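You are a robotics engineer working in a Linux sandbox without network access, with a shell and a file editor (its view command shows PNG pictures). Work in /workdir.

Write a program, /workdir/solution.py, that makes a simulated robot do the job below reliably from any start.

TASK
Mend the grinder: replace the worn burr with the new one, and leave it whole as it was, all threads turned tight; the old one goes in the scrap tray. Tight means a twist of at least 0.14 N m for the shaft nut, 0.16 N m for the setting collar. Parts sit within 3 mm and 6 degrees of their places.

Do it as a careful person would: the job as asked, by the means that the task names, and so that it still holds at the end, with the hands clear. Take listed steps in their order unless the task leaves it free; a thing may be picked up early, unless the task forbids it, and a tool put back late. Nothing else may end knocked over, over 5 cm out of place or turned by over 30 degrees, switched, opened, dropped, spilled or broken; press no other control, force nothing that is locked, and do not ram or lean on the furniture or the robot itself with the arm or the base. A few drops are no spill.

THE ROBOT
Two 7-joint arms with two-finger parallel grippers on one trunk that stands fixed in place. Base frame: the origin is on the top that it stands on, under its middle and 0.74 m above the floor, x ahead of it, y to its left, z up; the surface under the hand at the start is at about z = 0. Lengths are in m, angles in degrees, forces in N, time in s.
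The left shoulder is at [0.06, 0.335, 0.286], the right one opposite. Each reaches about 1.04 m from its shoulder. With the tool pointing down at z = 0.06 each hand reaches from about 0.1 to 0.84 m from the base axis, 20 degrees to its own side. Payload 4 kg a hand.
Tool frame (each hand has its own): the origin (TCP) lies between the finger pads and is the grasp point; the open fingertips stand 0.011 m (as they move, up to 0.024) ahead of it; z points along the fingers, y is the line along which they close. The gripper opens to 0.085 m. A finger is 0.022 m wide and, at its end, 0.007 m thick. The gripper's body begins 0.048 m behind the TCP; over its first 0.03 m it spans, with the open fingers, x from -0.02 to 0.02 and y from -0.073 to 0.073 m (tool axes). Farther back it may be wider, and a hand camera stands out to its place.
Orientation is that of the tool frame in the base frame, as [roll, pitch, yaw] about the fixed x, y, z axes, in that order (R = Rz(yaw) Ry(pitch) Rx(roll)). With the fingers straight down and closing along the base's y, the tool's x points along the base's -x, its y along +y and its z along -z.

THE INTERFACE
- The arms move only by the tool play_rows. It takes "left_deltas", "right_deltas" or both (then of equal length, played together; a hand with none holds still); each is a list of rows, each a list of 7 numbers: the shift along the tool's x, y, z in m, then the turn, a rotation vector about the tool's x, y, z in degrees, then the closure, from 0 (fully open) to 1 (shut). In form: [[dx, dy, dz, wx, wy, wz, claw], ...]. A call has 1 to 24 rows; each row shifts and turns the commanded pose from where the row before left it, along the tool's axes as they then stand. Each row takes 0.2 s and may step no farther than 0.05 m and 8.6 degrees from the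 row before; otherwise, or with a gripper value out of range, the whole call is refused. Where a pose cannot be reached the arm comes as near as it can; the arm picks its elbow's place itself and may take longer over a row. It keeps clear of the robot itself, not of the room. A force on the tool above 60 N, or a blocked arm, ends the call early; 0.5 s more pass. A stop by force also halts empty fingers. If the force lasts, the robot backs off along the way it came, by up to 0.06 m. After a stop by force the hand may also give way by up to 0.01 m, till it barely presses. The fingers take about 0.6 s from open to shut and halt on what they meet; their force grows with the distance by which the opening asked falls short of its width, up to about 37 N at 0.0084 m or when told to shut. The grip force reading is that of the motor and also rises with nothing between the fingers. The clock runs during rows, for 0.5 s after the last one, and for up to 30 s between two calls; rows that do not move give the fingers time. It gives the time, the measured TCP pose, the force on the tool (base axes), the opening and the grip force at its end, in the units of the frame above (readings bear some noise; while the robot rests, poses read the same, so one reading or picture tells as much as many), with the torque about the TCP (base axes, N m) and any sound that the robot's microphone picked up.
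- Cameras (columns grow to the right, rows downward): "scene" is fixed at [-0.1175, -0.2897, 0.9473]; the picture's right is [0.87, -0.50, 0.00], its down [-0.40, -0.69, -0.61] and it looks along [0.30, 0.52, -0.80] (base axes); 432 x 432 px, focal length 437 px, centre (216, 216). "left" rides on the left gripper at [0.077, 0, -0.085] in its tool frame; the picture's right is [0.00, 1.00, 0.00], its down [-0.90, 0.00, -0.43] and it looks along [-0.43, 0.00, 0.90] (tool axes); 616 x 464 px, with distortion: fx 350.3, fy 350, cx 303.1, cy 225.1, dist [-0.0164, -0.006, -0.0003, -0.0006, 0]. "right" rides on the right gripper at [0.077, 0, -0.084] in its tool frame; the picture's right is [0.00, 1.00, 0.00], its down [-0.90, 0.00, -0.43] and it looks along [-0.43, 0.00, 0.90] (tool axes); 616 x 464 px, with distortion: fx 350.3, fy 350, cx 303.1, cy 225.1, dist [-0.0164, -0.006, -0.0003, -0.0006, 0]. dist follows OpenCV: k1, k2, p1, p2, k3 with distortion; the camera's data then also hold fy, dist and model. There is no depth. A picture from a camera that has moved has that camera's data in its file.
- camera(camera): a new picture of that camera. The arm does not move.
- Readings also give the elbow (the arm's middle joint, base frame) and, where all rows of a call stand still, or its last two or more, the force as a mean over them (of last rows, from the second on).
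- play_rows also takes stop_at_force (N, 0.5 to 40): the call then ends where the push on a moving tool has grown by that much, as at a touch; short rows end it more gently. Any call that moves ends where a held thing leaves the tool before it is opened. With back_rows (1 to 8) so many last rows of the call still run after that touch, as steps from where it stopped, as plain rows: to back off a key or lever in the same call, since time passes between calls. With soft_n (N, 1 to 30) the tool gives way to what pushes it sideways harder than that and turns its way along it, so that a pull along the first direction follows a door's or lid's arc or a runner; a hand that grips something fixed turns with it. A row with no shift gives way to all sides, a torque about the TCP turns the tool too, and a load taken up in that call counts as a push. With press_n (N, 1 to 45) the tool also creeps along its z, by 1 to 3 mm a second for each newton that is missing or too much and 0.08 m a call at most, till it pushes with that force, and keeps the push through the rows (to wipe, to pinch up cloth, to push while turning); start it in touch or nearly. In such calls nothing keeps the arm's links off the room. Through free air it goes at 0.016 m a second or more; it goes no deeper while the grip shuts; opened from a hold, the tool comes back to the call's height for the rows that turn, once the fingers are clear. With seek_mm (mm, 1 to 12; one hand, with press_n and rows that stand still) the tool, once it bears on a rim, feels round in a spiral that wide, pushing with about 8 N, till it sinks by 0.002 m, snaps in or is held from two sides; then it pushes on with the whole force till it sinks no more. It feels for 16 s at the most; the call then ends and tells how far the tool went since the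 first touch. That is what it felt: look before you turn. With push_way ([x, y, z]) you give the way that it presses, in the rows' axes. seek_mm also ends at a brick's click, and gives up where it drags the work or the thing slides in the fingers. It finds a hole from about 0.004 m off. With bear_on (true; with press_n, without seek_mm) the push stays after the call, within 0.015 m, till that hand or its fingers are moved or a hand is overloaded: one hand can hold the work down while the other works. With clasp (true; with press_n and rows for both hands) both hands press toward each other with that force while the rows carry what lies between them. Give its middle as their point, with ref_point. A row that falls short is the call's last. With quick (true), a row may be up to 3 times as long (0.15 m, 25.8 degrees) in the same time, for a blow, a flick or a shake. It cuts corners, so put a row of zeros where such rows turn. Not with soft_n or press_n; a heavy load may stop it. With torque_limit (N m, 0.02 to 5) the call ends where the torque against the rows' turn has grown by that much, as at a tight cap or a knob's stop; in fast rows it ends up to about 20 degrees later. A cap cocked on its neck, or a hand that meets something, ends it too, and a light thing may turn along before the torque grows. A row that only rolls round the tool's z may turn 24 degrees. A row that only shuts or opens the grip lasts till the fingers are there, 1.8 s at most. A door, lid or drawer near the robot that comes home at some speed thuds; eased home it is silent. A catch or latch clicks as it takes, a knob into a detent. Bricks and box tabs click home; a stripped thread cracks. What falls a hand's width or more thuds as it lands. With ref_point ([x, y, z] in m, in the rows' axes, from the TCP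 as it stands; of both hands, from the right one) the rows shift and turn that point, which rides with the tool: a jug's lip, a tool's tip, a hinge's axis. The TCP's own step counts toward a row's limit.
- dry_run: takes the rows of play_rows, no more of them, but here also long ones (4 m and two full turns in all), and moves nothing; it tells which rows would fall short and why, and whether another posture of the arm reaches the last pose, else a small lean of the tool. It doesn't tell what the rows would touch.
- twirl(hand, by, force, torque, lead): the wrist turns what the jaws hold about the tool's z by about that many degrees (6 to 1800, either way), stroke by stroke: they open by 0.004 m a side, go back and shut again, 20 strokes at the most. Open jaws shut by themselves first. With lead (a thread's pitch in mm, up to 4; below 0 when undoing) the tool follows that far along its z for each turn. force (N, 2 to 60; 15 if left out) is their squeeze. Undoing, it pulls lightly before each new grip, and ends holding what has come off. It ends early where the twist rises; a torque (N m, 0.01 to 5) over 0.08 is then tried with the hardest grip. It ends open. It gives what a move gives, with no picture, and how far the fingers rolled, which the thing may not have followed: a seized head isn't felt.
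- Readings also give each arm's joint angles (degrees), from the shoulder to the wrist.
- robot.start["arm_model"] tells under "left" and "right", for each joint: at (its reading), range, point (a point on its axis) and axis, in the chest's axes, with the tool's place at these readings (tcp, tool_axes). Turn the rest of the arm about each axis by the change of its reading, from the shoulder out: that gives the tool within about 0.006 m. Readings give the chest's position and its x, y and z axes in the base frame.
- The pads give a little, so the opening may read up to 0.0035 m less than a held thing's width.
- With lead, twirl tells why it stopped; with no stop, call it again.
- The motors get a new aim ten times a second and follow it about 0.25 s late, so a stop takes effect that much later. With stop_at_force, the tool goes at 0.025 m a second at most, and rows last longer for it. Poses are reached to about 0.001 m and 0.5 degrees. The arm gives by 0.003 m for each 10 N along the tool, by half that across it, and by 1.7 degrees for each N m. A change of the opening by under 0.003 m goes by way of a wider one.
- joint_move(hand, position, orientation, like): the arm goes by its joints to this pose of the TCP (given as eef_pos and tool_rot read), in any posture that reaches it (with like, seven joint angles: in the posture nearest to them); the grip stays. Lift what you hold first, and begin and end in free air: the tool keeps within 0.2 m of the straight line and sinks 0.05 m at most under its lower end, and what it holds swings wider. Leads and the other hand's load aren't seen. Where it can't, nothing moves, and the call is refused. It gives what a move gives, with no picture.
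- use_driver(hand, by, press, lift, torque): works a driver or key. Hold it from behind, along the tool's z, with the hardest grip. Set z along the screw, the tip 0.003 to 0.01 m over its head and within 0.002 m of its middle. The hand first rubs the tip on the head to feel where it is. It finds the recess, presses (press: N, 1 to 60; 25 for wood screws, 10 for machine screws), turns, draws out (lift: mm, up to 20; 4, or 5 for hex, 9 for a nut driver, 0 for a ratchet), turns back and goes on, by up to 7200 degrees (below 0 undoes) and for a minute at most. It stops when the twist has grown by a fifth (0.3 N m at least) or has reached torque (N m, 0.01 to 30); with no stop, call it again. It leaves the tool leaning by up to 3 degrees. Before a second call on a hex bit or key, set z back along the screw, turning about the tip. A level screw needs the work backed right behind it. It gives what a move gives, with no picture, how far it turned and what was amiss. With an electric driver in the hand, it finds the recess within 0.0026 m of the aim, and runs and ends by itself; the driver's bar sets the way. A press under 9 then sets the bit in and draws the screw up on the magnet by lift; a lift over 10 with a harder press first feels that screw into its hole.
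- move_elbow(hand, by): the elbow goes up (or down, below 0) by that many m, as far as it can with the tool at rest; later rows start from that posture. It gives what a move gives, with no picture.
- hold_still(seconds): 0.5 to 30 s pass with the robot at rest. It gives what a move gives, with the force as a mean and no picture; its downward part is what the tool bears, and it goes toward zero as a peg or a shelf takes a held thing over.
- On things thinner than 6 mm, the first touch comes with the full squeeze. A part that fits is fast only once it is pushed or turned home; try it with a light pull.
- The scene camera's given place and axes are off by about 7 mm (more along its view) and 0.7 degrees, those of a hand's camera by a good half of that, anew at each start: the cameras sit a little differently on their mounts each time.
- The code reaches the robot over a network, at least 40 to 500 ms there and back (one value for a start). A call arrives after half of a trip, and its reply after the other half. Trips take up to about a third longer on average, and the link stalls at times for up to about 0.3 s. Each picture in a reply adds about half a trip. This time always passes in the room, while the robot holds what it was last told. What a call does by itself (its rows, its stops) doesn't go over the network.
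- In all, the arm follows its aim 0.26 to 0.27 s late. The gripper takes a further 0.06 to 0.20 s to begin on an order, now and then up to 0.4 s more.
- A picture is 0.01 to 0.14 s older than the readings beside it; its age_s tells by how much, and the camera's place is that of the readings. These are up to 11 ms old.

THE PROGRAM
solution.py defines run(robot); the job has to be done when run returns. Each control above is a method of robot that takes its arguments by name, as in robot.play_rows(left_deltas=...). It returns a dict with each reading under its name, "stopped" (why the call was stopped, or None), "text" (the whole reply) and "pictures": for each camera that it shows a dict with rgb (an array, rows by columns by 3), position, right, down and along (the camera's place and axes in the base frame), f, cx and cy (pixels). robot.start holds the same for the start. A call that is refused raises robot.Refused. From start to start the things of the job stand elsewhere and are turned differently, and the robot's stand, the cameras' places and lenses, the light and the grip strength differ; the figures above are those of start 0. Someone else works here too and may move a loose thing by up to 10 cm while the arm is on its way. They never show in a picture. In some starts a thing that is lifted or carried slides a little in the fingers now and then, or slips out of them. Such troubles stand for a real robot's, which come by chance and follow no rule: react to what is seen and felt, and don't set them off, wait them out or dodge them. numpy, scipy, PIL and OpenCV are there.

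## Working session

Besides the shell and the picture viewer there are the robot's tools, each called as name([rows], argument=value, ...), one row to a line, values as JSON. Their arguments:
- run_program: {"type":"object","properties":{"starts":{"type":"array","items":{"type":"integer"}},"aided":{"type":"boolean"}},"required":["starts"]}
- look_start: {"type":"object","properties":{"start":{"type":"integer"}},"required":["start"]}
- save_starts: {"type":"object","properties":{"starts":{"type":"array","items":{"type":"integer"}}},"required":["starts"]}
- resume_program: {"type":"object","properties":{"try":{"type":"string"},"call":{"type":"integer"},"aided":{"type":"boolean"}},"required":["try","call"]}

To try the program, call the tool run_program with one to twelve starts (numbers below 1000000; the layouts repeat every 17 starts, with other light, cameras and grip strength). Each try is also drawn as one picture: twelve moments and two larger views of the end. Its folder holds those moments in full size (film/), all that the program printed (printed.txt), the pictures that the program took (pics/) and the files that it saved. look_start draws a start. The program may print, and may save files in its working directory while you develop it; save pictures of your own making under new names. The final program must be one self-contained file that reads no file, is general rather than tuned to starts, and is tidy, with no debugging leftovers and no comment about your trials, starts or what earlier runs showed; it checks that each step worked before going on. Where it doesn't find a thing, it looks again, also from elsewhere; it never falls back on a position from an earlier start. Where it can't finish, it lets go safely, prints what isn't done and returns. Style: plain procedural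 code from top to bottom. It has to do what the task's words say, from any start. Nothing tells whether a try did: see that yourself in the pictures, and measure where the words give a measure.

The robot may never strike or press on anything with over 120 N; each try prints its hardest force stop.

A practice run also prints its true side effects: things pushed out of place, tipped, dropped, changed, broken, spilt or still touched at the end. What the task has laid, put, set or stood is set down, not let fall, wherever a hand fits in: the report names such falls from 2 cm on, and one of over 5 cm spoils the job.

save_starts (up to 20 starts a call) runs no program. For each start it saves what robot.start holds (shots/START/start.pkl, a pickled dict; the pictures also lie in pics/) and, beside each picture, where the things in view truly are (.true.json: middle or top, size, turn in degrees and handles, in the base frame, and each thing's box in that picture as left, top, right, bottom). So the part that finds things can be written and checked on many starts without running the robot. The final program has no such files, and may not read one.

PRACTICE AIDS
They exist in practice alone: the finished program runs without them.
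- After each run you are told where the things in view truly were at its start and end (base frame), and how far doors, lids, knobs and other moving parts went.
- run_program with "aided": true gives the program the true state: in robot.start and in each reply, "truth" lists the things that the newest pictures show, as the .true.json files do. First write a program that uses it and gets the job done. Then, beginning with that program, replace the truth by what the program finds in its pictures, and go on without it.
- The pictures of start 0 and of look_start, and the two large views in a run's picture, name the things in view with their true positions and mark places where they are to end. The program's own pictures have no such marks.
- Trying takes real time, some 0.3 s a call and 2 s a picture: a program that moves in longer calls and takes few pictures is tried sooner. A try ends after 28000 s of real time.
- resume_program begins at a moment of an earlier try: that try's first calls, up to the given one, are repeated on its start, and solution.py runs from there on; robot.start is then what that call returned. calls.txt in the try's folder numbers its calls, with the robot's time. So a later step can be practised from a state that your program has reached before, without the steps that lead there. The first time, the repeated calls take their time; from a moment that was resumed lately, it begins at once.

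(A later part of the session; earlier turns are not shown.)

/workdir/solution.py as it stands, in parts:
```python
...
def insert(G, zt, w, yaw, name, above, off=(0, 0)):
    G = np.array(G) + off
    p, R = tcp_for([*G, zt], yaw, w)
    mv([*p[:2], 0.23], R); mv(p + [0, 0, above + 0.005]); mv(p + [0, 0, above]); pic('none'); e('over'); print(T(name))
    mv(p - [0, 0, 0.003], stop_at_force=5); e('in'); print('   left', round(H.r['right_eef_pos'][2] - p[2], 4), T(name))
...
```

View /workdir/pics/m.png

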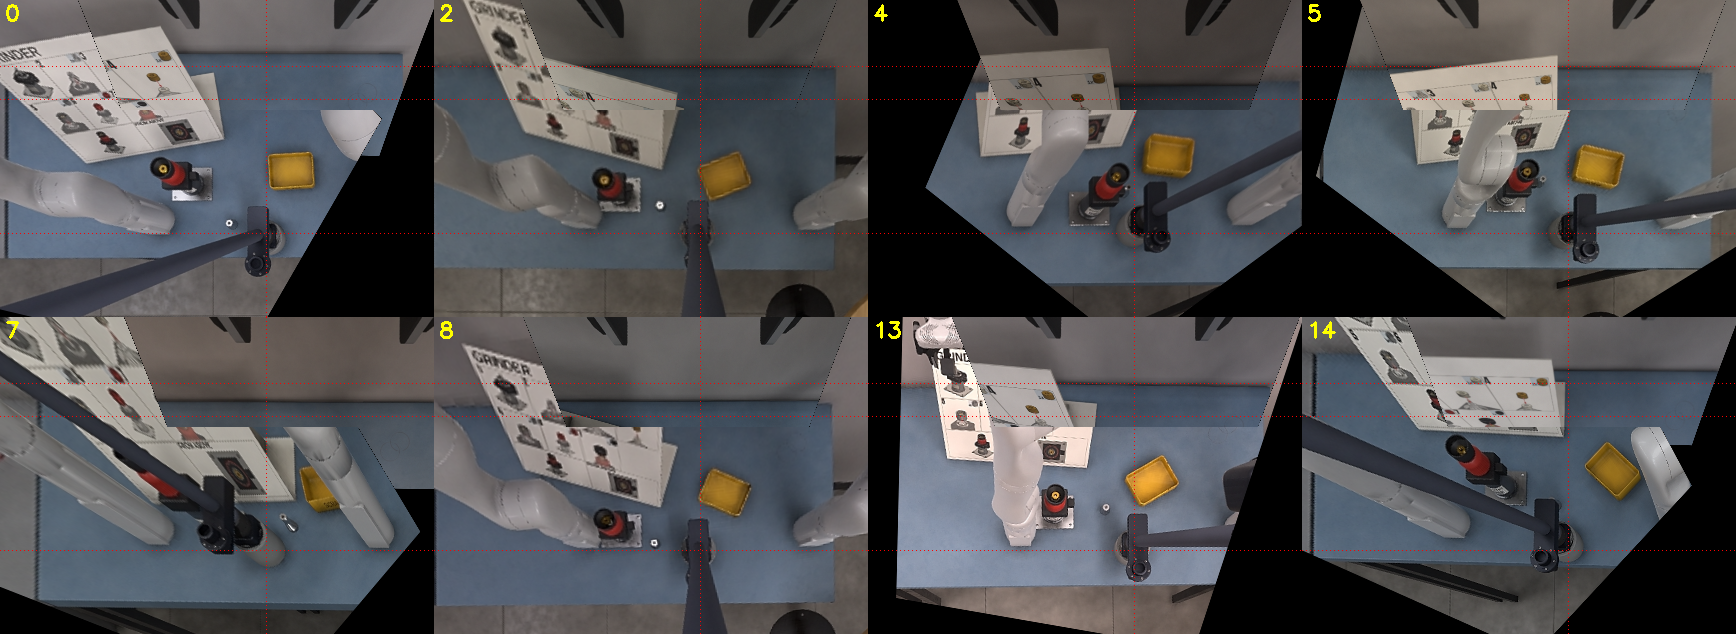

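```bash
cd /workdir; mkdir -p src; cat > src/a_head.py <<'EOF'
"""Replace the worn burr of the grinder with the new one."""
from types import SimpleNamespace

import cv2
import numpy as np
from scipy.spatial import cKDTree
from scipy.spatial.transform import Rotation

# ---------------------------------------------------------------- the things (m, degrees, N, N m)


def part(name, width, height, seat, tip, **more):
    """width: where it is gripped; seat: its foot's height in the grinder; tip: fingertips over its foot."""
    return SimpleNamespace(name=name, width=width, height=height, seat=seat, tip=tip, **more)


THROAT = part("bean throat", 0.054, 0.030, 0.122, 0.017, radius=0.027, clear=0.036)
COLLAR = part("setting collar", 0.059, 0.036, 0.094, 0.011, radius=0.030, clear=0.060, pitch=0.002, turns=3.0)
RING = part("grinding ring", 0.044, 0.028, 0.092, 0.014, radius=0.022, clear=0.062)
NUT = part("shaft nut", 0.020, 0.012, 0.130, 0.0035, radius=0.010, clear=0.024, pitch=0.001, turns=4.9)
WORM = part("feed worm", 0.022, 0.012, 0.118, 0.0035, radius=0.011, clear=0.036)
WORN_BURR = part("worn burr", 0.018, 0.026, 0.092, 0.0192, radius=0.016, clear=0.062)
NEW_BURR = part("new burr", 0.018, 0.026, 0.092, 0.0192, radius=0.016, clear=0.062)

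TRAY_SIZE = np.array([0.130, 0.100, 0.028])
TRAY_FLOOR = 0.004
LEAFLET_SIZE = np.array([0.193, 0.420, 0.265])
LEAFLET_RUN = 0.14      # how far its board leans back

LEAN = 10.0             # the hand leans towards its camera, so that it can work beside the other arm's foot
GAP = 0.020             # the fingers open this much wider than a part
UP = np.array([0.0, 0.0, 1.0])

robot = None
hand = SimpleNamespace()    # the right hand: reading, pose, commanded place and axes, closure, what it holds
room = SimpleNamespace()    # where things are


class Stuck(Exception):
    """A step that can't be done."""
EOF
cat > src/b_motion.py <<'EOF'


# ---------------------------------------------------------------- moving the right hand
# A pose is [x, y, z, yaw, lean]; the yaw is not wrapped, as it stands for the wrist's winding.

def axes_of(pose):
    return Rotation.from_euler("xyz", [180, pose[4], pose[3]], degrees=True).as_matrix()


def measured(side="right"):
    turn = Rotation.from_euler("xyz", hand.reading[side + "_tool_rot"], degrees=True)
    return np.array(hand.reading[side + "_eef_pos"]), turn.as_matrix()


def raised(pose, by):
    return pose + np.array([0, 0, by, 0, 0])


def closure(opening):
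    return float(np.clip(1 - opening / 0.085, 0, 1))


def tip_ahead(opening):
    """How far the fingertips stand ahead of the TCP: they swing on links as they close."""
    return np.sqrt(0.057 ** 2 - (opening / 2 - 0.0055) ** 2) - 0.0324


def take_measured_pose():
    hand.place, hand.axes = measured()
    _, lean, yaw = Rotation.from_matrix(hand.axes).as_euler("xyz", degrees=True)
    hand.pose = np.array([*hand.place, hand.pose[3] + (yaw - hand.pose[3] + 180) % 360 - 180, lean])


def rows_through(poses, claw):
    rows, place, axes = [], hand.place, hand.axes
    for pose in poses:
        turn = Rotation.from_matrix(axes.T @ axes_of(pose)).as_rotvec(degrees=True)
        rows.append([*(axes.T @ (pose[:3] - place)).tolist(), *turn.tolist(), claw])
        place, axes = pose[:3], axes_of(pose)
    return rows


def play(poses, **options):
    """Go through the poses, one a row; returns why the hand was stopped, or None."""
    for first in range(0, len(poses), 24):
        batch = poses[first:first + 24]
        hand.reading = robot.play_rows(right_deltas=rows_through(batch, hand.claw), **options)
        hand.pose = batch[-1]
        place, axes = measured()
        if hand.reading["stopped"] or "press_n" in options or np.linalg.norm(place - hand.pose[:3]) > 0.012:
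            take_measured_pose()
            return hand.reading["stopped"] or "fell short"
        # The commanded pose creeps from call to call: draw its estimate towards the reading, less the arm's give.
        give = axes @ (axes.T @ hand.reading["right_contact_force"] * [0.00015, 0.00015, 0.0003])
        off = Rotation.from_matrix(axes @ axes_of(hand.pose).T).as_rotvec(degrees=True)
        off -= 1.7 * np.array(hand.reading["right_torque"])
        hand.place = hand.pose[:3] + 0.4 * (place - give - hand.pose[:3])
        hand.axes = Rotation.from_rotvec(0.4 * off, degrees=True).as_matrix() @ axes_of(hand.pose)
    return None


def between(start, ends, step, turn):
    poses = []
    for end in ends:
        change = end - start
        count = int(np.ceil(max(np.linalg.norm(change[:3]) / step, np.linalg.norm(change[3:]) / turn, 0.5)))
        poses += [start + change * (i + 1) / count for i in range(count)]
        start = end
    return poses


def move(*ends, **options):
    return play(between(hand.pose, ends, 0.025 if hand.part else 0.036, 7.0), **options)


def settle(pose):
    """Go to the pose and correct until the hand is well within a millimetre of it."""
    for _ in range(4):
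        stopped = move(pose)
        if stopped or np.linalg.norm(measured()[0] - pose[:3]) < 0.0007:
            return stopped
    return None


def set_opening(opening):
    hand.claw = closure(opening)
    play([hand.pose])
    return hand.reading["right_grip_width"]


def reachable(ends):
    rows = rows_through(between(hand.pose, ends, 0.5, 45.0), hand.claw)
    return "fall short" not in robot.dry_run(right_deltas=rows)["text"]


def usual_hold(thing, lean=LEAN):
    """How a part sits in the fingers: its foot's middle in the tool's axes, and the lean that keeps it upright."""
    pad = np.array([0, 0, tip_ahead(thing.width) - 0.005])
    return pad - axes_of([0, 0, 0, 0, lean]).T @ UP * (thing.tip + 0.005), lean


def pose_for(hold, foot, yaw):
    """The pose that has a part, held in this way, upright with its foot at that place."""
    return np.array([*(foot - axes_of([0, 0, 0, yaw, hold[1]]) @ hold[0]), yaw, hold[1]])


def stow_left_arm():
    """Swing the left arm out to its own side, where it leaves the grinder free."""
    model = robot.start["arm_model"]["left"]
    angles = [-85.0, 15.0, 0.0, 70.0, 0.0, 95.0, -95.0]
    turn, shift = np.eye(3), np.array(robot.start["chest position"])
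    for axis, point, now, angle in zip(model["axis"], model["point"], model["at"], angles):
        joint = Rotation.from_rotvec(np.array(axis) / np.linalg.norm(axis) * (angle - now), degrees=True).as_matrix()
        shift, turn = shift + turn @ (point - joint @ point), turn @ joint
    goal, goal_axes = shift + turn @ model["tcp"], turn @ np.array(model["tool_axes"]).T
    place, axes = measured("left")
    rows = []
    for end in ([min(place[0], 0.33), place[1], 0.45], [0.33, max(place[1], 0.6), 0.45], goal):
        count = int(np.linalg.norm(end - place) / 0.04) + 1
        rows += [[*(axes.T @ (end - place) / count).tolist(), 0, 0, 0, 0]] * count
        place = np.array(end)
    for first in range(0, len(rows), 24):
        hand.reading = robot.play_rows(left_deltas=rows[first:first + 24])
    orientation = Rotation.from_matrix(goal_axes).as_euler("xyz", degrees=True).tolist()
    hand.reading = robot.joint_move(hand="left", position=goal.tolist(), orientation=orientation, like=angles)
    if np.linalg.norm(measured("left")[0] - goal) > 0.05:
        raise Stuck("the left arm did not get out of the way")
EOF
cat > src/c_plan.py <<'EOF'


# ---------------------------------------------------------------- keeping clear of the room

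def flat_turn(yaw):
    return Rotation.from_euler("z", yaw, degrees=True).as_matrix()


def grid(*spans):
    return np.stack(np.meshgrid(*spans, indexing="ij"), -1).reshape(-1, len(spans))


def post_points(centre, radius, top):
    polar = grid(np.linspace(0, 2 * np.pi, int(radius * 1200), endpoint=False), np.arange(top, 0, -0.006))
    wall = np.stack([np.cos(polar[:, 0]) * radius, np.sin(polar[:, 0]) * radius, polar[:, 1]], 1)
    lid = wall[wall[:, 2] == top]
    return np.vstack([wall] + [lid * [k, k, 1] for k in (0, 0.25, 0.5, 0.75)]) + [centre[0], centre[1], 0]


def tray_points(tray):
    box = grid(np.linspace(-0.5, 0.5, 27), np.linspace(-0.5, 0.5, 21), [0.5, 1.0])
    return (box[np.abs(box[:, :2]).max(1) == 0.5] * TRAY_SIZE) @ flat_turn(tray[2]).T + [tray[0], tray[1], 0]


def leaflet_points(leaflet):
    """Its board and its foot plate; leaflet is x, y of the middle of its front edge, and its yaw."""
    unit = grid(np.linspace(0, 1, 36), np.linspace(-0.5, 0.5, 50))[:, [0, 1, 0]]
    shape = np.vstack([unit * [LEAFLET_RUN, *LEAFLET_SIZE[1:]], unit * [*LEAFLET_SIZE[:2], 0] + 0.004 * UP])
    return shape @ flat_turn(leaflet[2]).T + [leaflet[0], leaflet[1], 0]


def obstacles(without=None):
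    points = [post_points((0, 0), 0.05, 0.15), post_points((0.06, 0.33), 0.047, 0.33),
              post_points((0.06, -0.33), 0.047, 0.33)]
    if room.grinder is not None:
        points += [post_points(room.grinder, 0.055, 0.092), post_points(room.grinder, 0.030, 0.152)]
    if room.leaflet is not None:
        points.append(leaflet_points(room.leaflet))
    if room.tray is not None:
        points.append(tray_points(room.tray))
    points += [post_points(foot, thing.radius, foot[2] + thing.height)
               for thing, foot in room.loose.values() if thing is not without]
    return cKDTree(np.vstack(points))


def hand_balls(opening):
    """The hand, its camera and what it holds as balls [x, y, z, radius] in the tool's axes."""
    tip, side = tip_ahead(opening), opening / 2
    half = [[0.006, side + 0.004, tip - 0.005, 0.006], [-0.006, side + 0.004, tip - 0.005, 0.006],
            [0, side + 0.006, tip - 0.02, 0.012], [0, side + 0.010, tip - 0.04, 0.014],
            [0, side + 0.014, tip - 0.06, 0.017], [0, 0.042 + side / 4, -0.062, 0.021],
            [0, 0.02, -0.066, 0.022], [0, 0.04, -0.09, 0.022], [0.055, 0.025, -0.17, 0.025]]
    balls = half + [[x, -y, z, r] for x, y, z, r in half]
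    balls += [[0, 0, -0.118, 0.040], [0, 0, -0.16, 0.047], [0, 0, -0.22, 0.047], [0, 0, -0.28, 0.047],
              [0.083, 0, -0.097, 0.033], [0.05, 0, -0.125, 0.025]]
    if hand.part:
        balls.append([*(hand.hold[0] - [0, 0, hand.part.radius / 2]), hand.part.radius * 1.1])
    return np.array(balls)


def clearance(poses, opening, tree):
    """The least distance between the hand in any of these poses and the things or the wall."""
    balls = hand_balls(opening)
    centres = np.array([balls[:, :3] @ axes_of(pose).T + pose[:3] for pose in poses])
    distance = tree.query(centres, distance_upper_bound=0.12)[0]
    return float((np.minimum(distance, room.wall - centres[..., 0]) - balls[:, 3]).min())


def within_reach(pose):
    """A quick test that the wrist is neither too near the shoulder nor too far, and not wound to its end."""
    wrist = pose[:3] - 0.31 * axes_of(pose)[:, 2] - [0.06, -0.335, 0.286]
    heading = np.degrees(np.arctan2(wrist[1], wrist[0]))
    return 0.255 < np.linalg.norm(wrist) < 0.70 and abs(pose[3] - heading) < 175


def route_to(goal, then=()):
    """Up, across and down to the goal, straight or round the mast, such that the poses after it can follow."""
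    tree, opening = obstacles(), hand.reading["right_grip_width"]
    start = hand.pose
    for detour in (None, (0.20, 0.02), (0.26, -0.10)):
        for level in np.arange(max(start[2], goal[2]), 0.47, 0.02):
            way = [raised(start, level - start[2]), raised(goal, level - goal[2])]
            if detour:
                way.insert(1, np.array([*detour, *((way[0] + way[1]) / 2)[2:]]))
            steps = between(way[0], way[1:], 0.015, 8.0)
            wanted = min(0.025, *(clearance([raised(end, 0.4 - level)], opening, tree) for end in (way[0], way[-1])))
            if clearance(steps, opening, tree) >= wanted - 0.01 * (level > 0.3):
                if reachable(way + [goal, *then]):
                    return way + [goal]
                if level > 0.3:
                    break
    return None


def travel(goal):
    way = route_to(goal)
    if way is None:
        raise Stuck("no clear way for the hand")
    return move(*way)


def rate_pose(pose, opening, tree):
    """The cost of working at this pose, come at from above; infinite where it can't be."""
    if not within_reach(pose):
        return np.inf
    gap = clearance([raised(pose, by) for by in (0, 0.02, 0.04, 0.07, 0.1, 0.14, 0.18)], opening, tree)
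    return np.inf if gap < 0.002 else 10 * max(0.02 - gap, 0)


def first_route(choices, hover, most=14):
    """Of (cost, pose, ...) choices, the cheapest that the hand can get to: the choice and the way to over it."""
    for choice in sorted((c for c in choices if c[0] < np.inf), key=lambda c: c[0])[:most]:
        way = route_to(raised(choice[1], hover), then=[choice[1]])
        if way:
            return choice, way
    return None, None
EOF
cat > dev/survey_test.py <<'EOF'


def run(the_robot):
    global robot
    robot = the_robot
    hand.reading, hand.part, hand.claw, hand.pose = robot.start, None, 0.0, np.array([0, 0, 0, 180.0, 0])
    take_measured_pose()
    stow_left_arm(); print('left', hand.reading['left_eef_pos'], hand.reading['left_joint angles'], hand.reading['t'])
    import pickle
    out = []
    move(np.array([min(hand.pose[0], 0.33), hand.pose[1], 0.40, 180, 0]))
    for v in ([0.27, -0.2, 0.40, 180, 0], [0.25, 0.08, 0.40, 180, 0], [0.24, 0.08, 0.40, 90, 0], [0.24, 0.10, 0.40, 0, 0], [0.26, -0.18, 0.40, 0, 0], [0.26, -0.18, 0.40, -90, 0], [0.22, 0.02, 0.40, -80, 0]):
        v = np.array(v, float)
        s = move(v); r = robot.camera(camera='right'); print(v, s, hand.reading['right_joint angles'])
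        out.append((r['pictures']['right'], hand.reading, r.get('truth')))
    pickle.dump(out, open('views.pkl', 'wb'))
EOF
cat src/a_head.py src/b_motion.py src/c_plan.py dev/survey_test.py > solution.py
```

```text
(no output)
```

run_program(starts=[7,4,10], aided=true)

```text
start 7: the program ran to its end; ended at 39 s after 17 calls; force stops 0; side effects: none; picture: runs/024_start7/film.png
truly, at the start (base frame, m): new burr middle [0.073, -0.071, 0.013], turned -88.0 degrees; bean throat middle [0.064, 0.13, 0.137], turned -90.0 degrees; setting collar middle [0.064, 0.13, 0.112], turned -90.0 degrees; scrap top [0.176, -0.193, 0.004], turned -77.0 degrees; grinder leaflet middle [0.237, 0.134, 0.133], turned -88.0 degrees
truly, at the end (base frame, m): new burr middle [0.073, -0.071, 0.013], turned -88.0 degrees; grinding ring middle [0.064, 0.13, 0.106], turned -90.0 degrees; bean throat middle [0.064, 0.13, 0.137], turned -90.0 degrees; shaft nut middle [0.064, 0.13, 0.136], turned -90.0 degrees; setting collar middle [0.064, 0.13, 0.112], turned -90.0 degrees; grinder leaflet middle [0.237, 0.134, 0.133], turned -88.0 degrees; scrap tray middle [0.176, -0.193, 0.014], turned -77.0 degrees
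left [0.0978, 0.7505, 0.4097] [-81.6, 15.0, 4.9, 70.1, -1.3, 95.1, -93.8] 19.1
[  0.27  -0.2    0.4  180.     0.  ] None [25.8, -9.2, -4.4, 97.5, -0.7, 91.5, 149.8]
[2.5e-01 8.0e-02 4.0e-01 1.8e+02 0.0e+00] None [50.5, 21.1, -23.7, 65.5, 8.4, 95.1, 108.0]
[2.4e-01 8.0e-02 4.0e-01 9.0e+01 0.0e+00] None [62.0, 18.9, -6.1, 66.7, 1.8, 94.6, 22.4]
[0.24 0.1  0.4  0.   0.  ] None [72.1, 21.4, 8.5, 62.8, -3.2, 96.1, -64.5]
[ 0.26 -0.18  0.4   0.    0.  ] None [61.5, -10.2, 19.9, 97.9, 3.2, 91.7, -41.6]
[  0.26  -0.18   0.4  -90.     0.  ] None [45.9, -9.2, 7.3, 97.7, 1.4, 91.1, -128.7]
[ 2.2e-01  2.0e-02  4.0e-01 -8.0e+01  0.0e+00] None [62.4, 9.9, -3.6, 78.6, 0.6, 91.6, -145.7]

start 4: the program ran to its end; ended at 38 s after 17 calls; force stops 0; side effects: none; picture: runs/024_start4/film.png
truly, at the start (base frame, m): new burr middle [0.113, 0.025, 0.013], turned -100.0 degrees; bean throat middle [0.064, 0.13, 0.137], turned -90.0 degrees; shaft nut middle [0.064, 0.13, 0.136], turned -90.0 degrees; setting collar middle [0.064, 0.13, 0.112], turned -90.0 degrees; scrap top [0.21, -0.096, 0.004], turned -98.0 degrees; grinder leaflet middle [0.33, 0.249, 0.133], turned -86.0 degrees; scrap tray middle [0.21, -0.096, 0.014], turned -98.0 degrees
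truly, at the end (base frame, m): new burr middle [0.113, 0.025, 0.013], turned -100.0 degrees; feed worm middle [0.064, 0.13, 0.124], turned -90.0 degrees; grinding ring middle [0.064, 0.13, 0.106], turned -90.0 degrees; bean throat middle [0.064, 0.13, 0.137], turned -90.0 degrees; shaft nut middle [0.064, 0.13, 0.136], turned -90.0 degrees; setting collar middle [0.064, 0.13, 0.112], turned -90.0 degrees; scrap top [0.21, -0.096, 0.004], turned -98.0 degrees; grinder leaflet middle [0.33, 0.249, 0.133], turned -86.0 degrees; scrap tray middle [0.21, -0.096, 0.014], turned -98.0 degrees
left [0.0982, 0.7499, 0.41] [-82.9, 14.9, 3.3, 70.1, -1.1, 95.1, -93.9] 16.7
[  0.27  -0.2    0.4  180.     0.  ] None [38.0, -9.3, 5.0, 97.8, 0.7, 91.4, 146.8]
[2.5e-01 8.0e-02 4.0e-01 1.8e+02 0.0e+00] None [59.6, 19.6, -8.3, 65.2, 2.8, 95.3, 112.8]
[2.4e-01 8.0e-02 4.0e-01 9.0e+01 0.0e+00] None [70.8, 18.7, 7.6, 67.1, -2.7, 94.6, 26.4]
[0.24 0.1  0.4  0.   0.  ] None [81.5, 21.8, 23.9, 63.6, -8.8, 96.4, -59.8]
[ 0.26 -0.18  0.4   0.    0.  ] None [75.0, -11.3, 29.8, 98.2, 5.4, 91.7, -45.4]
[  0.26  -0.18   0.4  -90.     0.  ] None [59.0, -10.0, 17.3, 97.9, 3.4, 91.5, -132.0]
[ 2.2e-01  2.0e-02  4.0e-01 -8.0e+01  0.0e+00] None [71.6, 9.5, 8.0, 78.9, -1.4, 91.6, -144.0]

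start 10: the program ran to its end; ended at 30 s after 17 calls; force stops 0; side effects: none; picture: runs/024_start10/film.png
truly, at the start (base frame, m): new burr middle [0.174, 0.152, 0.013], turned -56.0 degrees; bean throat middle [0.164, 0.23, 0.137], turned -90.0 degrees; shaft nut middle [0.164, 0.23, 0.136], turned -90.0 degrees; setting collar middle [0.164, 0.23, 0.112], turned -90.0 degrees; scrap top [0.187, -0.065, 0.004], turned -66.0 degrees; grinder leaflet middle [0.326, 0.258, 0.133], turned -86.0 degrees; scrap tray middle [0.187, -0.065, 0.014], turned -66.0 degrees
truly, at the end (base frame, m): new burr middle [0.174, 0.152, 0.013], turned -56.0 degrees; bean throat middle [0.164, 0.23, 0.137], turned -90.0 degrees; shaft nut middle [0.164, 0.23, 0.136], turned -90.0 degrees; setting collar middle [0.164, 0.23, 0.112], turned -90.0 degrees; scrap top [0.187, -0.065, 0.004], turned -66.0 degrees; scrap tray middle [0.187, -0.065, 0.014], turned -66.0 degrees; grinder leaflet middle [0.326, 0.258, 0.133], turned -86.0 degrees
left [0.0978, 0.7499, 0.4102] [-83.1, 15.0, 3.0, 70.0, -1.0, 95.1, -94.1] 6.6
[  0.27  -0.2    0.4  180.     0.  ] None [40.7, -10.1, 7.4, 98.3, 1.1, 91.5, 146.6]
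[2.5e-01 8.0e-02 4.0e-01 1.8e+02 0.0e+00] None [59.7, 19.8, -7.8, 65.4, 2.6, 94.9, 113.2]
[2.4e-01 8.0e-02 4.0e-01 9.0e+01 0.0e+00] None [70.9, 18.7, 7.6, 66.8, -2.6, 94.8, 26.1]
[0.24 0.1  0.4  0.   0.  ] None [81.1, 21.8, 24.0, 63.2, -9.0, 96.7, -59.7]
[ 0.26 -0.18  0.4   0.    0.  ] None [75.7, -11.4, 29.9, 98.6, 5.9, 91.3, -45.9]
[  0.26  -0.18   0.4  -90.     0.  ] None [59.8, -9.8, 18.2, 97.5, 3.1, 91.8, -131.8]
[ 2.2e-01  2.0e-02  4.0e-01 -8.0e+01  0.0e+00] None [72.0, 9.4, 8.9, 79.0, -1.7, 91.7, -143.2]
```

```bash
cd /workdir && ls . src dev runs && cat src/a_head.py src/b_motion.py src/c_plan.py dev/survey_test.py
```

```text
.:
dev
pics
runs
shots
solution.py
src
start0

dev:
e1.py
lib.py
mont.py
parts.py
survey_test.py
top.py

runs:
002_start0
003_start14
004_start8
005_start8
006_start8
007_start0
008_start0
009_start0
010_start0
011_start0
012_start0
013_start0
014_start0
015_start0
016_start0
017_start0
018_start0
019_start0
020_start0
021_start0
022_start0
024_start10
024_start4
024_start7

src:
a_head.py
b_motion.py
c_plan.py
"""Replace the worn burr of the grinder with the new one."""
from types import SimpleNamespace

import cv2
import numpy as np
from scipy.spatial import cKDTree
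from scipy.spatial.transform import Rotation

# ---------------------------------------------------------------- the things (m, degrees, N, N m)


def part(name, width, height, seat, tip, **more):
    """width: where it is gripped; seat: its foot's height in the grinder; tip: fingertips over its foot."""
    return SimpleNamespace(name=name, width=width, height=height, seat=seat, tip=tip, **more)


THROAT = part("bean throat", 0.054, 0.030, 0.122, 0.017, radius=0.027, clear=0.036)
COLLAR = part("setting collar", 0.059, 0.036, 0.094, 0.011, radius=0.030, clear=0.060, pitch=0.002, turns=3.0)
RING = part("grinding ring", 0.044, 0.028, 0.092, 0.014, radius=0.022, clear=0.062)
NUT = part("shaft nut", 0.020, 0.012, 0.130, 0.0035, radius=0.010, clear=0.024, pitch=0.001, turns=4.9)
WORM = part("feed worm", 0.022, 0.012, 0.118, 0.0035, radius=0.011, clear=0.036)
WORN_BURR = part("worn burr", 0.018, 0.026, 0.092, 0.0192, radius=0.016, clear=0.062)
NEW_BURR = part("new burr", 0.018, 0.026, 0.092, 0.0192, radius=0.016, clear=0.062)

TRAY_SIZE = np.array([0.130, 0.100, 0.028])
TRAY_FLOOR = 0.004
LEAFLET_SIZE = np.array([0.193, 0.420, 0.265])
LEAFLET_RUN = 0.14      # how far its board leans back

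LEAN = 10.0             # the hand leans towards its camera, so that it can work beside the other arm's foot
GAP = 0.020             # the fingers open this much wider than a part
UP = np.array([0.0, 0.0, 1.0])

robot = None
hand = SimpleNamespace()    # the right hand: reading, pose, commanded place and axes, closure, what it holds
room = SimpleNamespace()    # where things are


class Stuck(Exception):
    """A step that can't be done."""


# ---------------------------------------------------------------- moving the right hand
# A pose is [x, y, z, yaw, lean]; the yaw is not wrapped, as it stands for the wrist's winding.

def axes_of(pose):
    return Rotation.from_euler("xyz", [180, pose[4], pose[3]], degrees=True).as_matrix()


def measured(side="right"):
    turn = Rotation.from_euler("xyz", hand.reading[side + "_tool_rot"], degrees=True)
    return np.array(hand.reading[side + "_eef_pos"]), turn.as_matrix()


def raised(pose, by):
    return pose + np.array([0, 0, by, 0, 0])


def closure(opening):
    return float(np.clip(1 - opening / 0.085, 0, 1))


def tip_ahead(opening):
    """How far the fingertips stand ahead of the TCP: they swing on links as they close."""
    return np.sqrt(0.057 ** 2 - (opening / 2 - 0.0055) ** 2) - 0.0324


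def take_measured_pose():
    hand.place, hand.axes = measured()
    _, lean, yaw = Rotation.from_matrix(hand.axes).as_euler("xyz", degrees=True)
    hand.pose = np.array([*hand.place, hand.pose[3] + (yaw - hand.pose[3] + 180) % 360 - 180, lean])


def rows_through(poses, claw):
    rows, place, axes = [], hand.place, hand.axes
    for pose in poses:
        turn = Rotation.from_matrix(axes.T @ axes_of(pose)).as_rotvec(degrees=True)
        rows.append([*(axes.T @ (pose[:3] - place)).tolist(), *turn.tolist(), claw])
        place, axes = pose[:3], axes_of(pose)
    return rows


def play(poses, **options):
    """Go through the poses, one a row; returns why the hand was stopped, or None."""
    for first in range(0, len(poses), 24):
        batch = poses[first:first + 24]
        hand.reading = robot.play_rows(right_deltas=rows_through(batch, hand.claw), **options)
        hand.pose = batch[-1]
        place, axes = measured()
        if hand.reading["stopped"] or "press_n" in options or np.linalg.norm(place - hand.pose[:3]) > 0.012:
            take_measured_pose()
            return hand.reading["stopped"] or "fell short"
        # The commanded pose creeps from call to call: draw its estimate towards the reading, less the arm's give.
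        give = axes @ (axes.T @ hand.reading["right_contact_force"] * [0.00015, 0.00015, 0.0003])
        off = Rotation.from_matrix(axes @ axes_of(hand.pose).T).as_rotvec(degrees=True)
        off -= 1.7 * np.array(hand.reading["right_torque"])
        hand.place = hand.pose[:3] + 0.4 * (place - give - hand.pose[:3])
        hand.axes = Rotation.from_rotvec(0.4 * off, degrees=True).as_matrix() @ axes_of(hand.pose)
    return None


def between(start, ends, step, turn):
    poses = []
    for end in ends:
        change = end - start
        count = int(np.ceil(max(np.linalg.norm(change[:3]) / step, np.linalg.norm(change[3:]) / turn, 0.5)))
        poses += [start + change * (i + 1) / count for i in range(count)]
        start = end
    return poses


def move(*ends, **options):
    return play(between(hand.pose, ends, 0.025 if hand.part else 0.036, 7.0), **options)


def settle(pose):
    """Go to the pose and correct until the hand is well within a millimetre of it."""
    for _ in range(4):
        stopped = move(pose)
        if stopped or np.linalg.norm(measured()[0] - pose[:3]) < 0.0007:
            return stopped
    return None


def set_opening(opening):
    hand.claw = closure(opening)
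    play([hand.pose])
    return hand.reading["right_grip_width"]


def reachable(ends):
    rows = rows_through(between(hand.pose, ends, 0.5, 45.0), hand.claw)
    return "fall short" not in robot.dry_run(right_deltas=rows)["text"]


def usual_hold(thing, lean=LEAN):
    """How a part sits in the fingers: its foot's middle in the tool's axes, and the lean that keeps it upright."""
    pad = np.array([0, 0, tip_ahead(thing.width) - 0.005])
    return pad - axes_of([0, 0, 0, 0, lean]).T @ UP * (thing.tip + 0.005), lean


def pose_for(hold, foot, yaw):
    """The pose that has a part, held in this way, upright with its foot at that place."""
    return np.array([*(foot - axes_of([0, 0, 0, yaw, hold[1]]) @ hold[0]), yaw, hold[1]])


def stow_left_arm():
    """Swing the left arm out to its own side, where it leaves the grinder free."""
    model = robot.start["arm_model"]["left"]
    angles = [-85.0, 15.0, 0.0, 70.0, 0.0, 95.0, -95.0]
    turn, shift = np.eye(3), np.array(robot.start["chest position"])
    for axis, point, now, angle in zip(model["axis"], model["point"], model["at"], angles):
        joint = Rotation.from_rotvec(np.array(axis) / np.linalg.norm(axis) * (angle - now), degrees=True).as_matrix()
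        shift, turn = shift + turn @ (point - joint @ point), turn @ joint
    goal, goal_axes = shift + turn @ model["tcp"], turn @ np.array(model["tool_axes"]).T
    place, axes = measured("left")
    rows = []
    for end in ([min(place[0], 0.33), place[1], 0.45], [0.33, max(place[1], 0.6), 0.45], goal):
        count = int(np.linalg.norm(end - place) / 0.04) + 1
        rows += [[*(axes.T @ (end - place) / count).tolist(), 0, 0, 0, 0]] * count
        place = np.array(end)
    for first in range(0, len(rows), 24):
        hand.reading = robot.play_rows(left_deltas=rows[first:first + 24])
    orientation = Rotation.from_matrix(goal_axes).as_euler("xyz", degrees=True).tolist()
    hand.reading = robot.joint_move(hand="left", position=goal.tolist(), orientation=orientation, like=angles)
    if np.linalg.norm(measured("left")[0] - goal) > 0.05:
        raise Stuck("the left arm did not get out of the way")


# ---------------------------------------------------------------- keeping clear of the room

def flat_turn(yaw):
    return Rotation.from_euler("z", yaw, degrees=True).as_matrix()


def grid(*spans):
    return np.stack(np.meshgrid(*spans, indexing="ij"), -1).reshape(-1, len(spans))


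def post_points(centre, radius, top):
    polar = grid(np.linspace(0, 2 * np.pi, int(radius * 1200), endpoint=False), np.arange(top, 0, -0.006))
    wall = np.stack([np.cos(polar[:, 0]) * radius, np.sin(polar[:, 0]) * radius, polar[:, 1]], 1)
    lid = wall[wall[:, 2] == top]
    return np.vstack([wall] + [lid * [k, k, 1] for k in (0, 0.25, 0.5, 0.75)]) + [centre[0], centre[1], 0]


def tray_points(tray):
    box = grid(np.linspace(-0.5, 0.5, 27), np.linspace(-0.5, 0.5, 21), [0.5, 1.0])
    return (box[np.abs(box[:, :2]).max(1) == 0.5] * TRAY_SIZE) @ flat_turn(tray[2]).T + [tray[0], tray[1], 0]


def leaflet_points(leaflet):
    """Its board and its foot plate; leaflet is x, y of the middle of its front edge, and its yaw."""
    unit = grid(np.linspace(0, 1, 36), np.linspace(-0.5, 0.5, 50))[:, [0, 1, 0]]
    shape = np.vstack([unit * [LEAFLET_RUN, *LEAFLET_SIZE[1:]], unit * [*LEAFLET_SIZE[:2], 0] + 0.004 * UP])
    return shape @ flat_turn(leaflet[2]).T + [leaflet[0], leaflet[1], 0]


def obstacles(without=None):
    points = [post_points((0, 0), 0.05, 0.15), post_points((0.06, 0.33), 0.047, 0.33),
              post_points((0.06, -0.33), 0.047, 0.33)]
    if room.grinder is not None:
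        points += [post_points(room.grinder, 0.055, 0.092), post_points(room.grinder, 0.030, 0.152)]
    if room.leaflet is not None:
        points.append(leaflet_points(room.leaflet))
    if room.tray is not None:
        points.append(tray_points(room.tray))
    points += [post_points(foot, thing.radius, foot[2] + thing.height)
               for thing, foot in room.loose.values() if thing is not without]
    return cKDTree(np.vstack(points))


def hand_balls(opening):
    """The hand, its camera and what it holds as balls [x, y, z, radius] in the tool's axes."""
    tip, side = tip_ahead(opening), opening / 2
    half = [[0.006, side + 0.004, tip - 0.005, 0.006], [-0.006, side + 0.004, tip - 0.005, 0.006],
            [0, side + 0.006, tip - 0.02, 0.012], [0, side + 0.010, tip - 0.04, 0.014],
            [0, side + 0.014, tip - 0.06, 0.017], [0, 0.042 + side / 4, -0.062, 0.021],
            [0, 0.02, -0.066, 0.022], [0, 0.04, -0.09, 0.022], [0.055, 0.025, -0.17, 0.025]]
    balls = half + [[x, -y, z, r] for x, y, z, r in half]
    balls += [[0, 0, -0.118, 0.040], [0, 0, -0.16, 0.047], [0, 0, -0.22, 0.047], [0, 0, -0.28, 0.047],
              [0.083, 0, -0.097, 0.033], [0.05, 0, -0.125, 0.025]]
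    if hand.part:
        balls.append([*(hand.hold[0] - [0, 0, hand.part.radius / 2]), hand.part.radius * 1.1])
    return np.array(balls)


def clearance(poses, opening, tree):
    """The least distance between the hand in any of these poses and the things or the wall."""
    balls = hand_balls(opening)
    centres = np.array([balls[:, :3] @ axes_of(pose).T + pose[:3] for pose in poses])
    distance = tree.query(centres, distance_upper_bound=0.12)[0]
    return float((np.minimum(distance, room.wall - centres[..., 0]) - balls[:, 3]).min())


def within_reach(pose):
    """A quick test that the wrist is neither too near the shoulder nor too far, and not wound to its end."""
    wrist = pose[:3] - 0.31 * axes_of(pose)[:, 2] - [0.06, -0.335, 0.286]
    heading = np.degrees(np.arctan2(wrist[1], wrist[0]))
    return 0.255 < np.linalg.norm(wrist) < 0.70 and abs(pose[3] - heading) < 175


def route_to(goal, then=()):
    """Up, across and down to the goal, straight or round the mast, such that the poses after it can follow."""
    tree, opening = obstacles(), hand.reading["right_grip_width"]
    start = hand.pose
    for detour in (None, (0.20, 0.02), (0.26, -0.10)):
        for level in np.arange(max(start[2], goal[2]), 0.47, 0.02):
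            way = [raised(start, level - start[2]), raised(goal, level - goal[2])]
            if detour:
                way.insert(1, np.array([*detour, *((way[0] + way[1]) / 2)[2:]]))
            steps = between(way[0], way[1:], 0.015, 8.0)
            wanted = min(0.025, *(clearance([raised(end, 0.4 - level)], opening, tree) for end in (way[0], way[-1])))
            if clearance(steps, opening, tree) >= wanted - 0.01 * (level > 0.3):
                if reachable(way + [goal, *then]):
                    return way + [goal]
                if level > 0.3:
                    break
    return None


def travel(goal):
    way = route_to(goal)
    if way is None:
        raise Stuck("no clear way for the hand")
    return move(*way)


def rate_pose(pose, opening, tree):
    """The cost of working at this pose, come at from above; infinite where it can't be."""
    if not within_reach(pose):
        return np.inf
    gap = clearance([raised(pose, by) for by in (0, 0.02, 0.04, 0.07, 0.1, 0.14, 0.18)], opening, tree)
    return np.inf if gap < 0.002 else 10 * max(0.02 - gap, 0)


def first_route(choices, hover, most=14):
    """Of (cost, pose, ...) choices, the cheapest that the hand can get to: the choice and the way to over it."""
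    for choice in sorted((c for c in choices if c[0] < np.inf), key=lambda c: c[0])[:most]:
        way = route_to(raised(choice[1], hover), then=[choice[1]])
        if way:
            return choice, way
    return None, None


def run(the_robot):
    global robot
    robot = the_robot
    hand.reading, hand.part, hand.claw, hand.pose = robot.start, None, 0.0, np.array([0, 0, 0, 180.0, 0])
    take_measured_pose()
    stow_left_arm(); print('left', hand.reading['left_eef_pos'], hand.reading['left_joint angles'], hand.reading['t'])
    import pickle
    out = []
    move(np.array([min(hand.pose[0], 0.33), hand.pose[1], 0.40, 180, 0]))
    for v in ([0.27, -0.2, 0.40, 180, 0], [0.25, 0.08, 0.40, 180, 0], [0.24, 0.08, 0.40, 90, 0], [0.24, 0.10, 0.40, 0, 0], [0.26, -0.18, 0.40, 0, 0], [0.26, -0.18, 0.40, -90, 0], [0.22, 0.02, 0.40, -80, 0]):
        v = np.array(v, float)
        s = move(v); r = robot.camera(camera='right'); print(v, s, hand.reading['right_joint angles'])
        out.append((r['pictures']['right'], hand.reading, r.get('truth')))
    pickle.dump(out, open('views.pkl', 'wb'))
```

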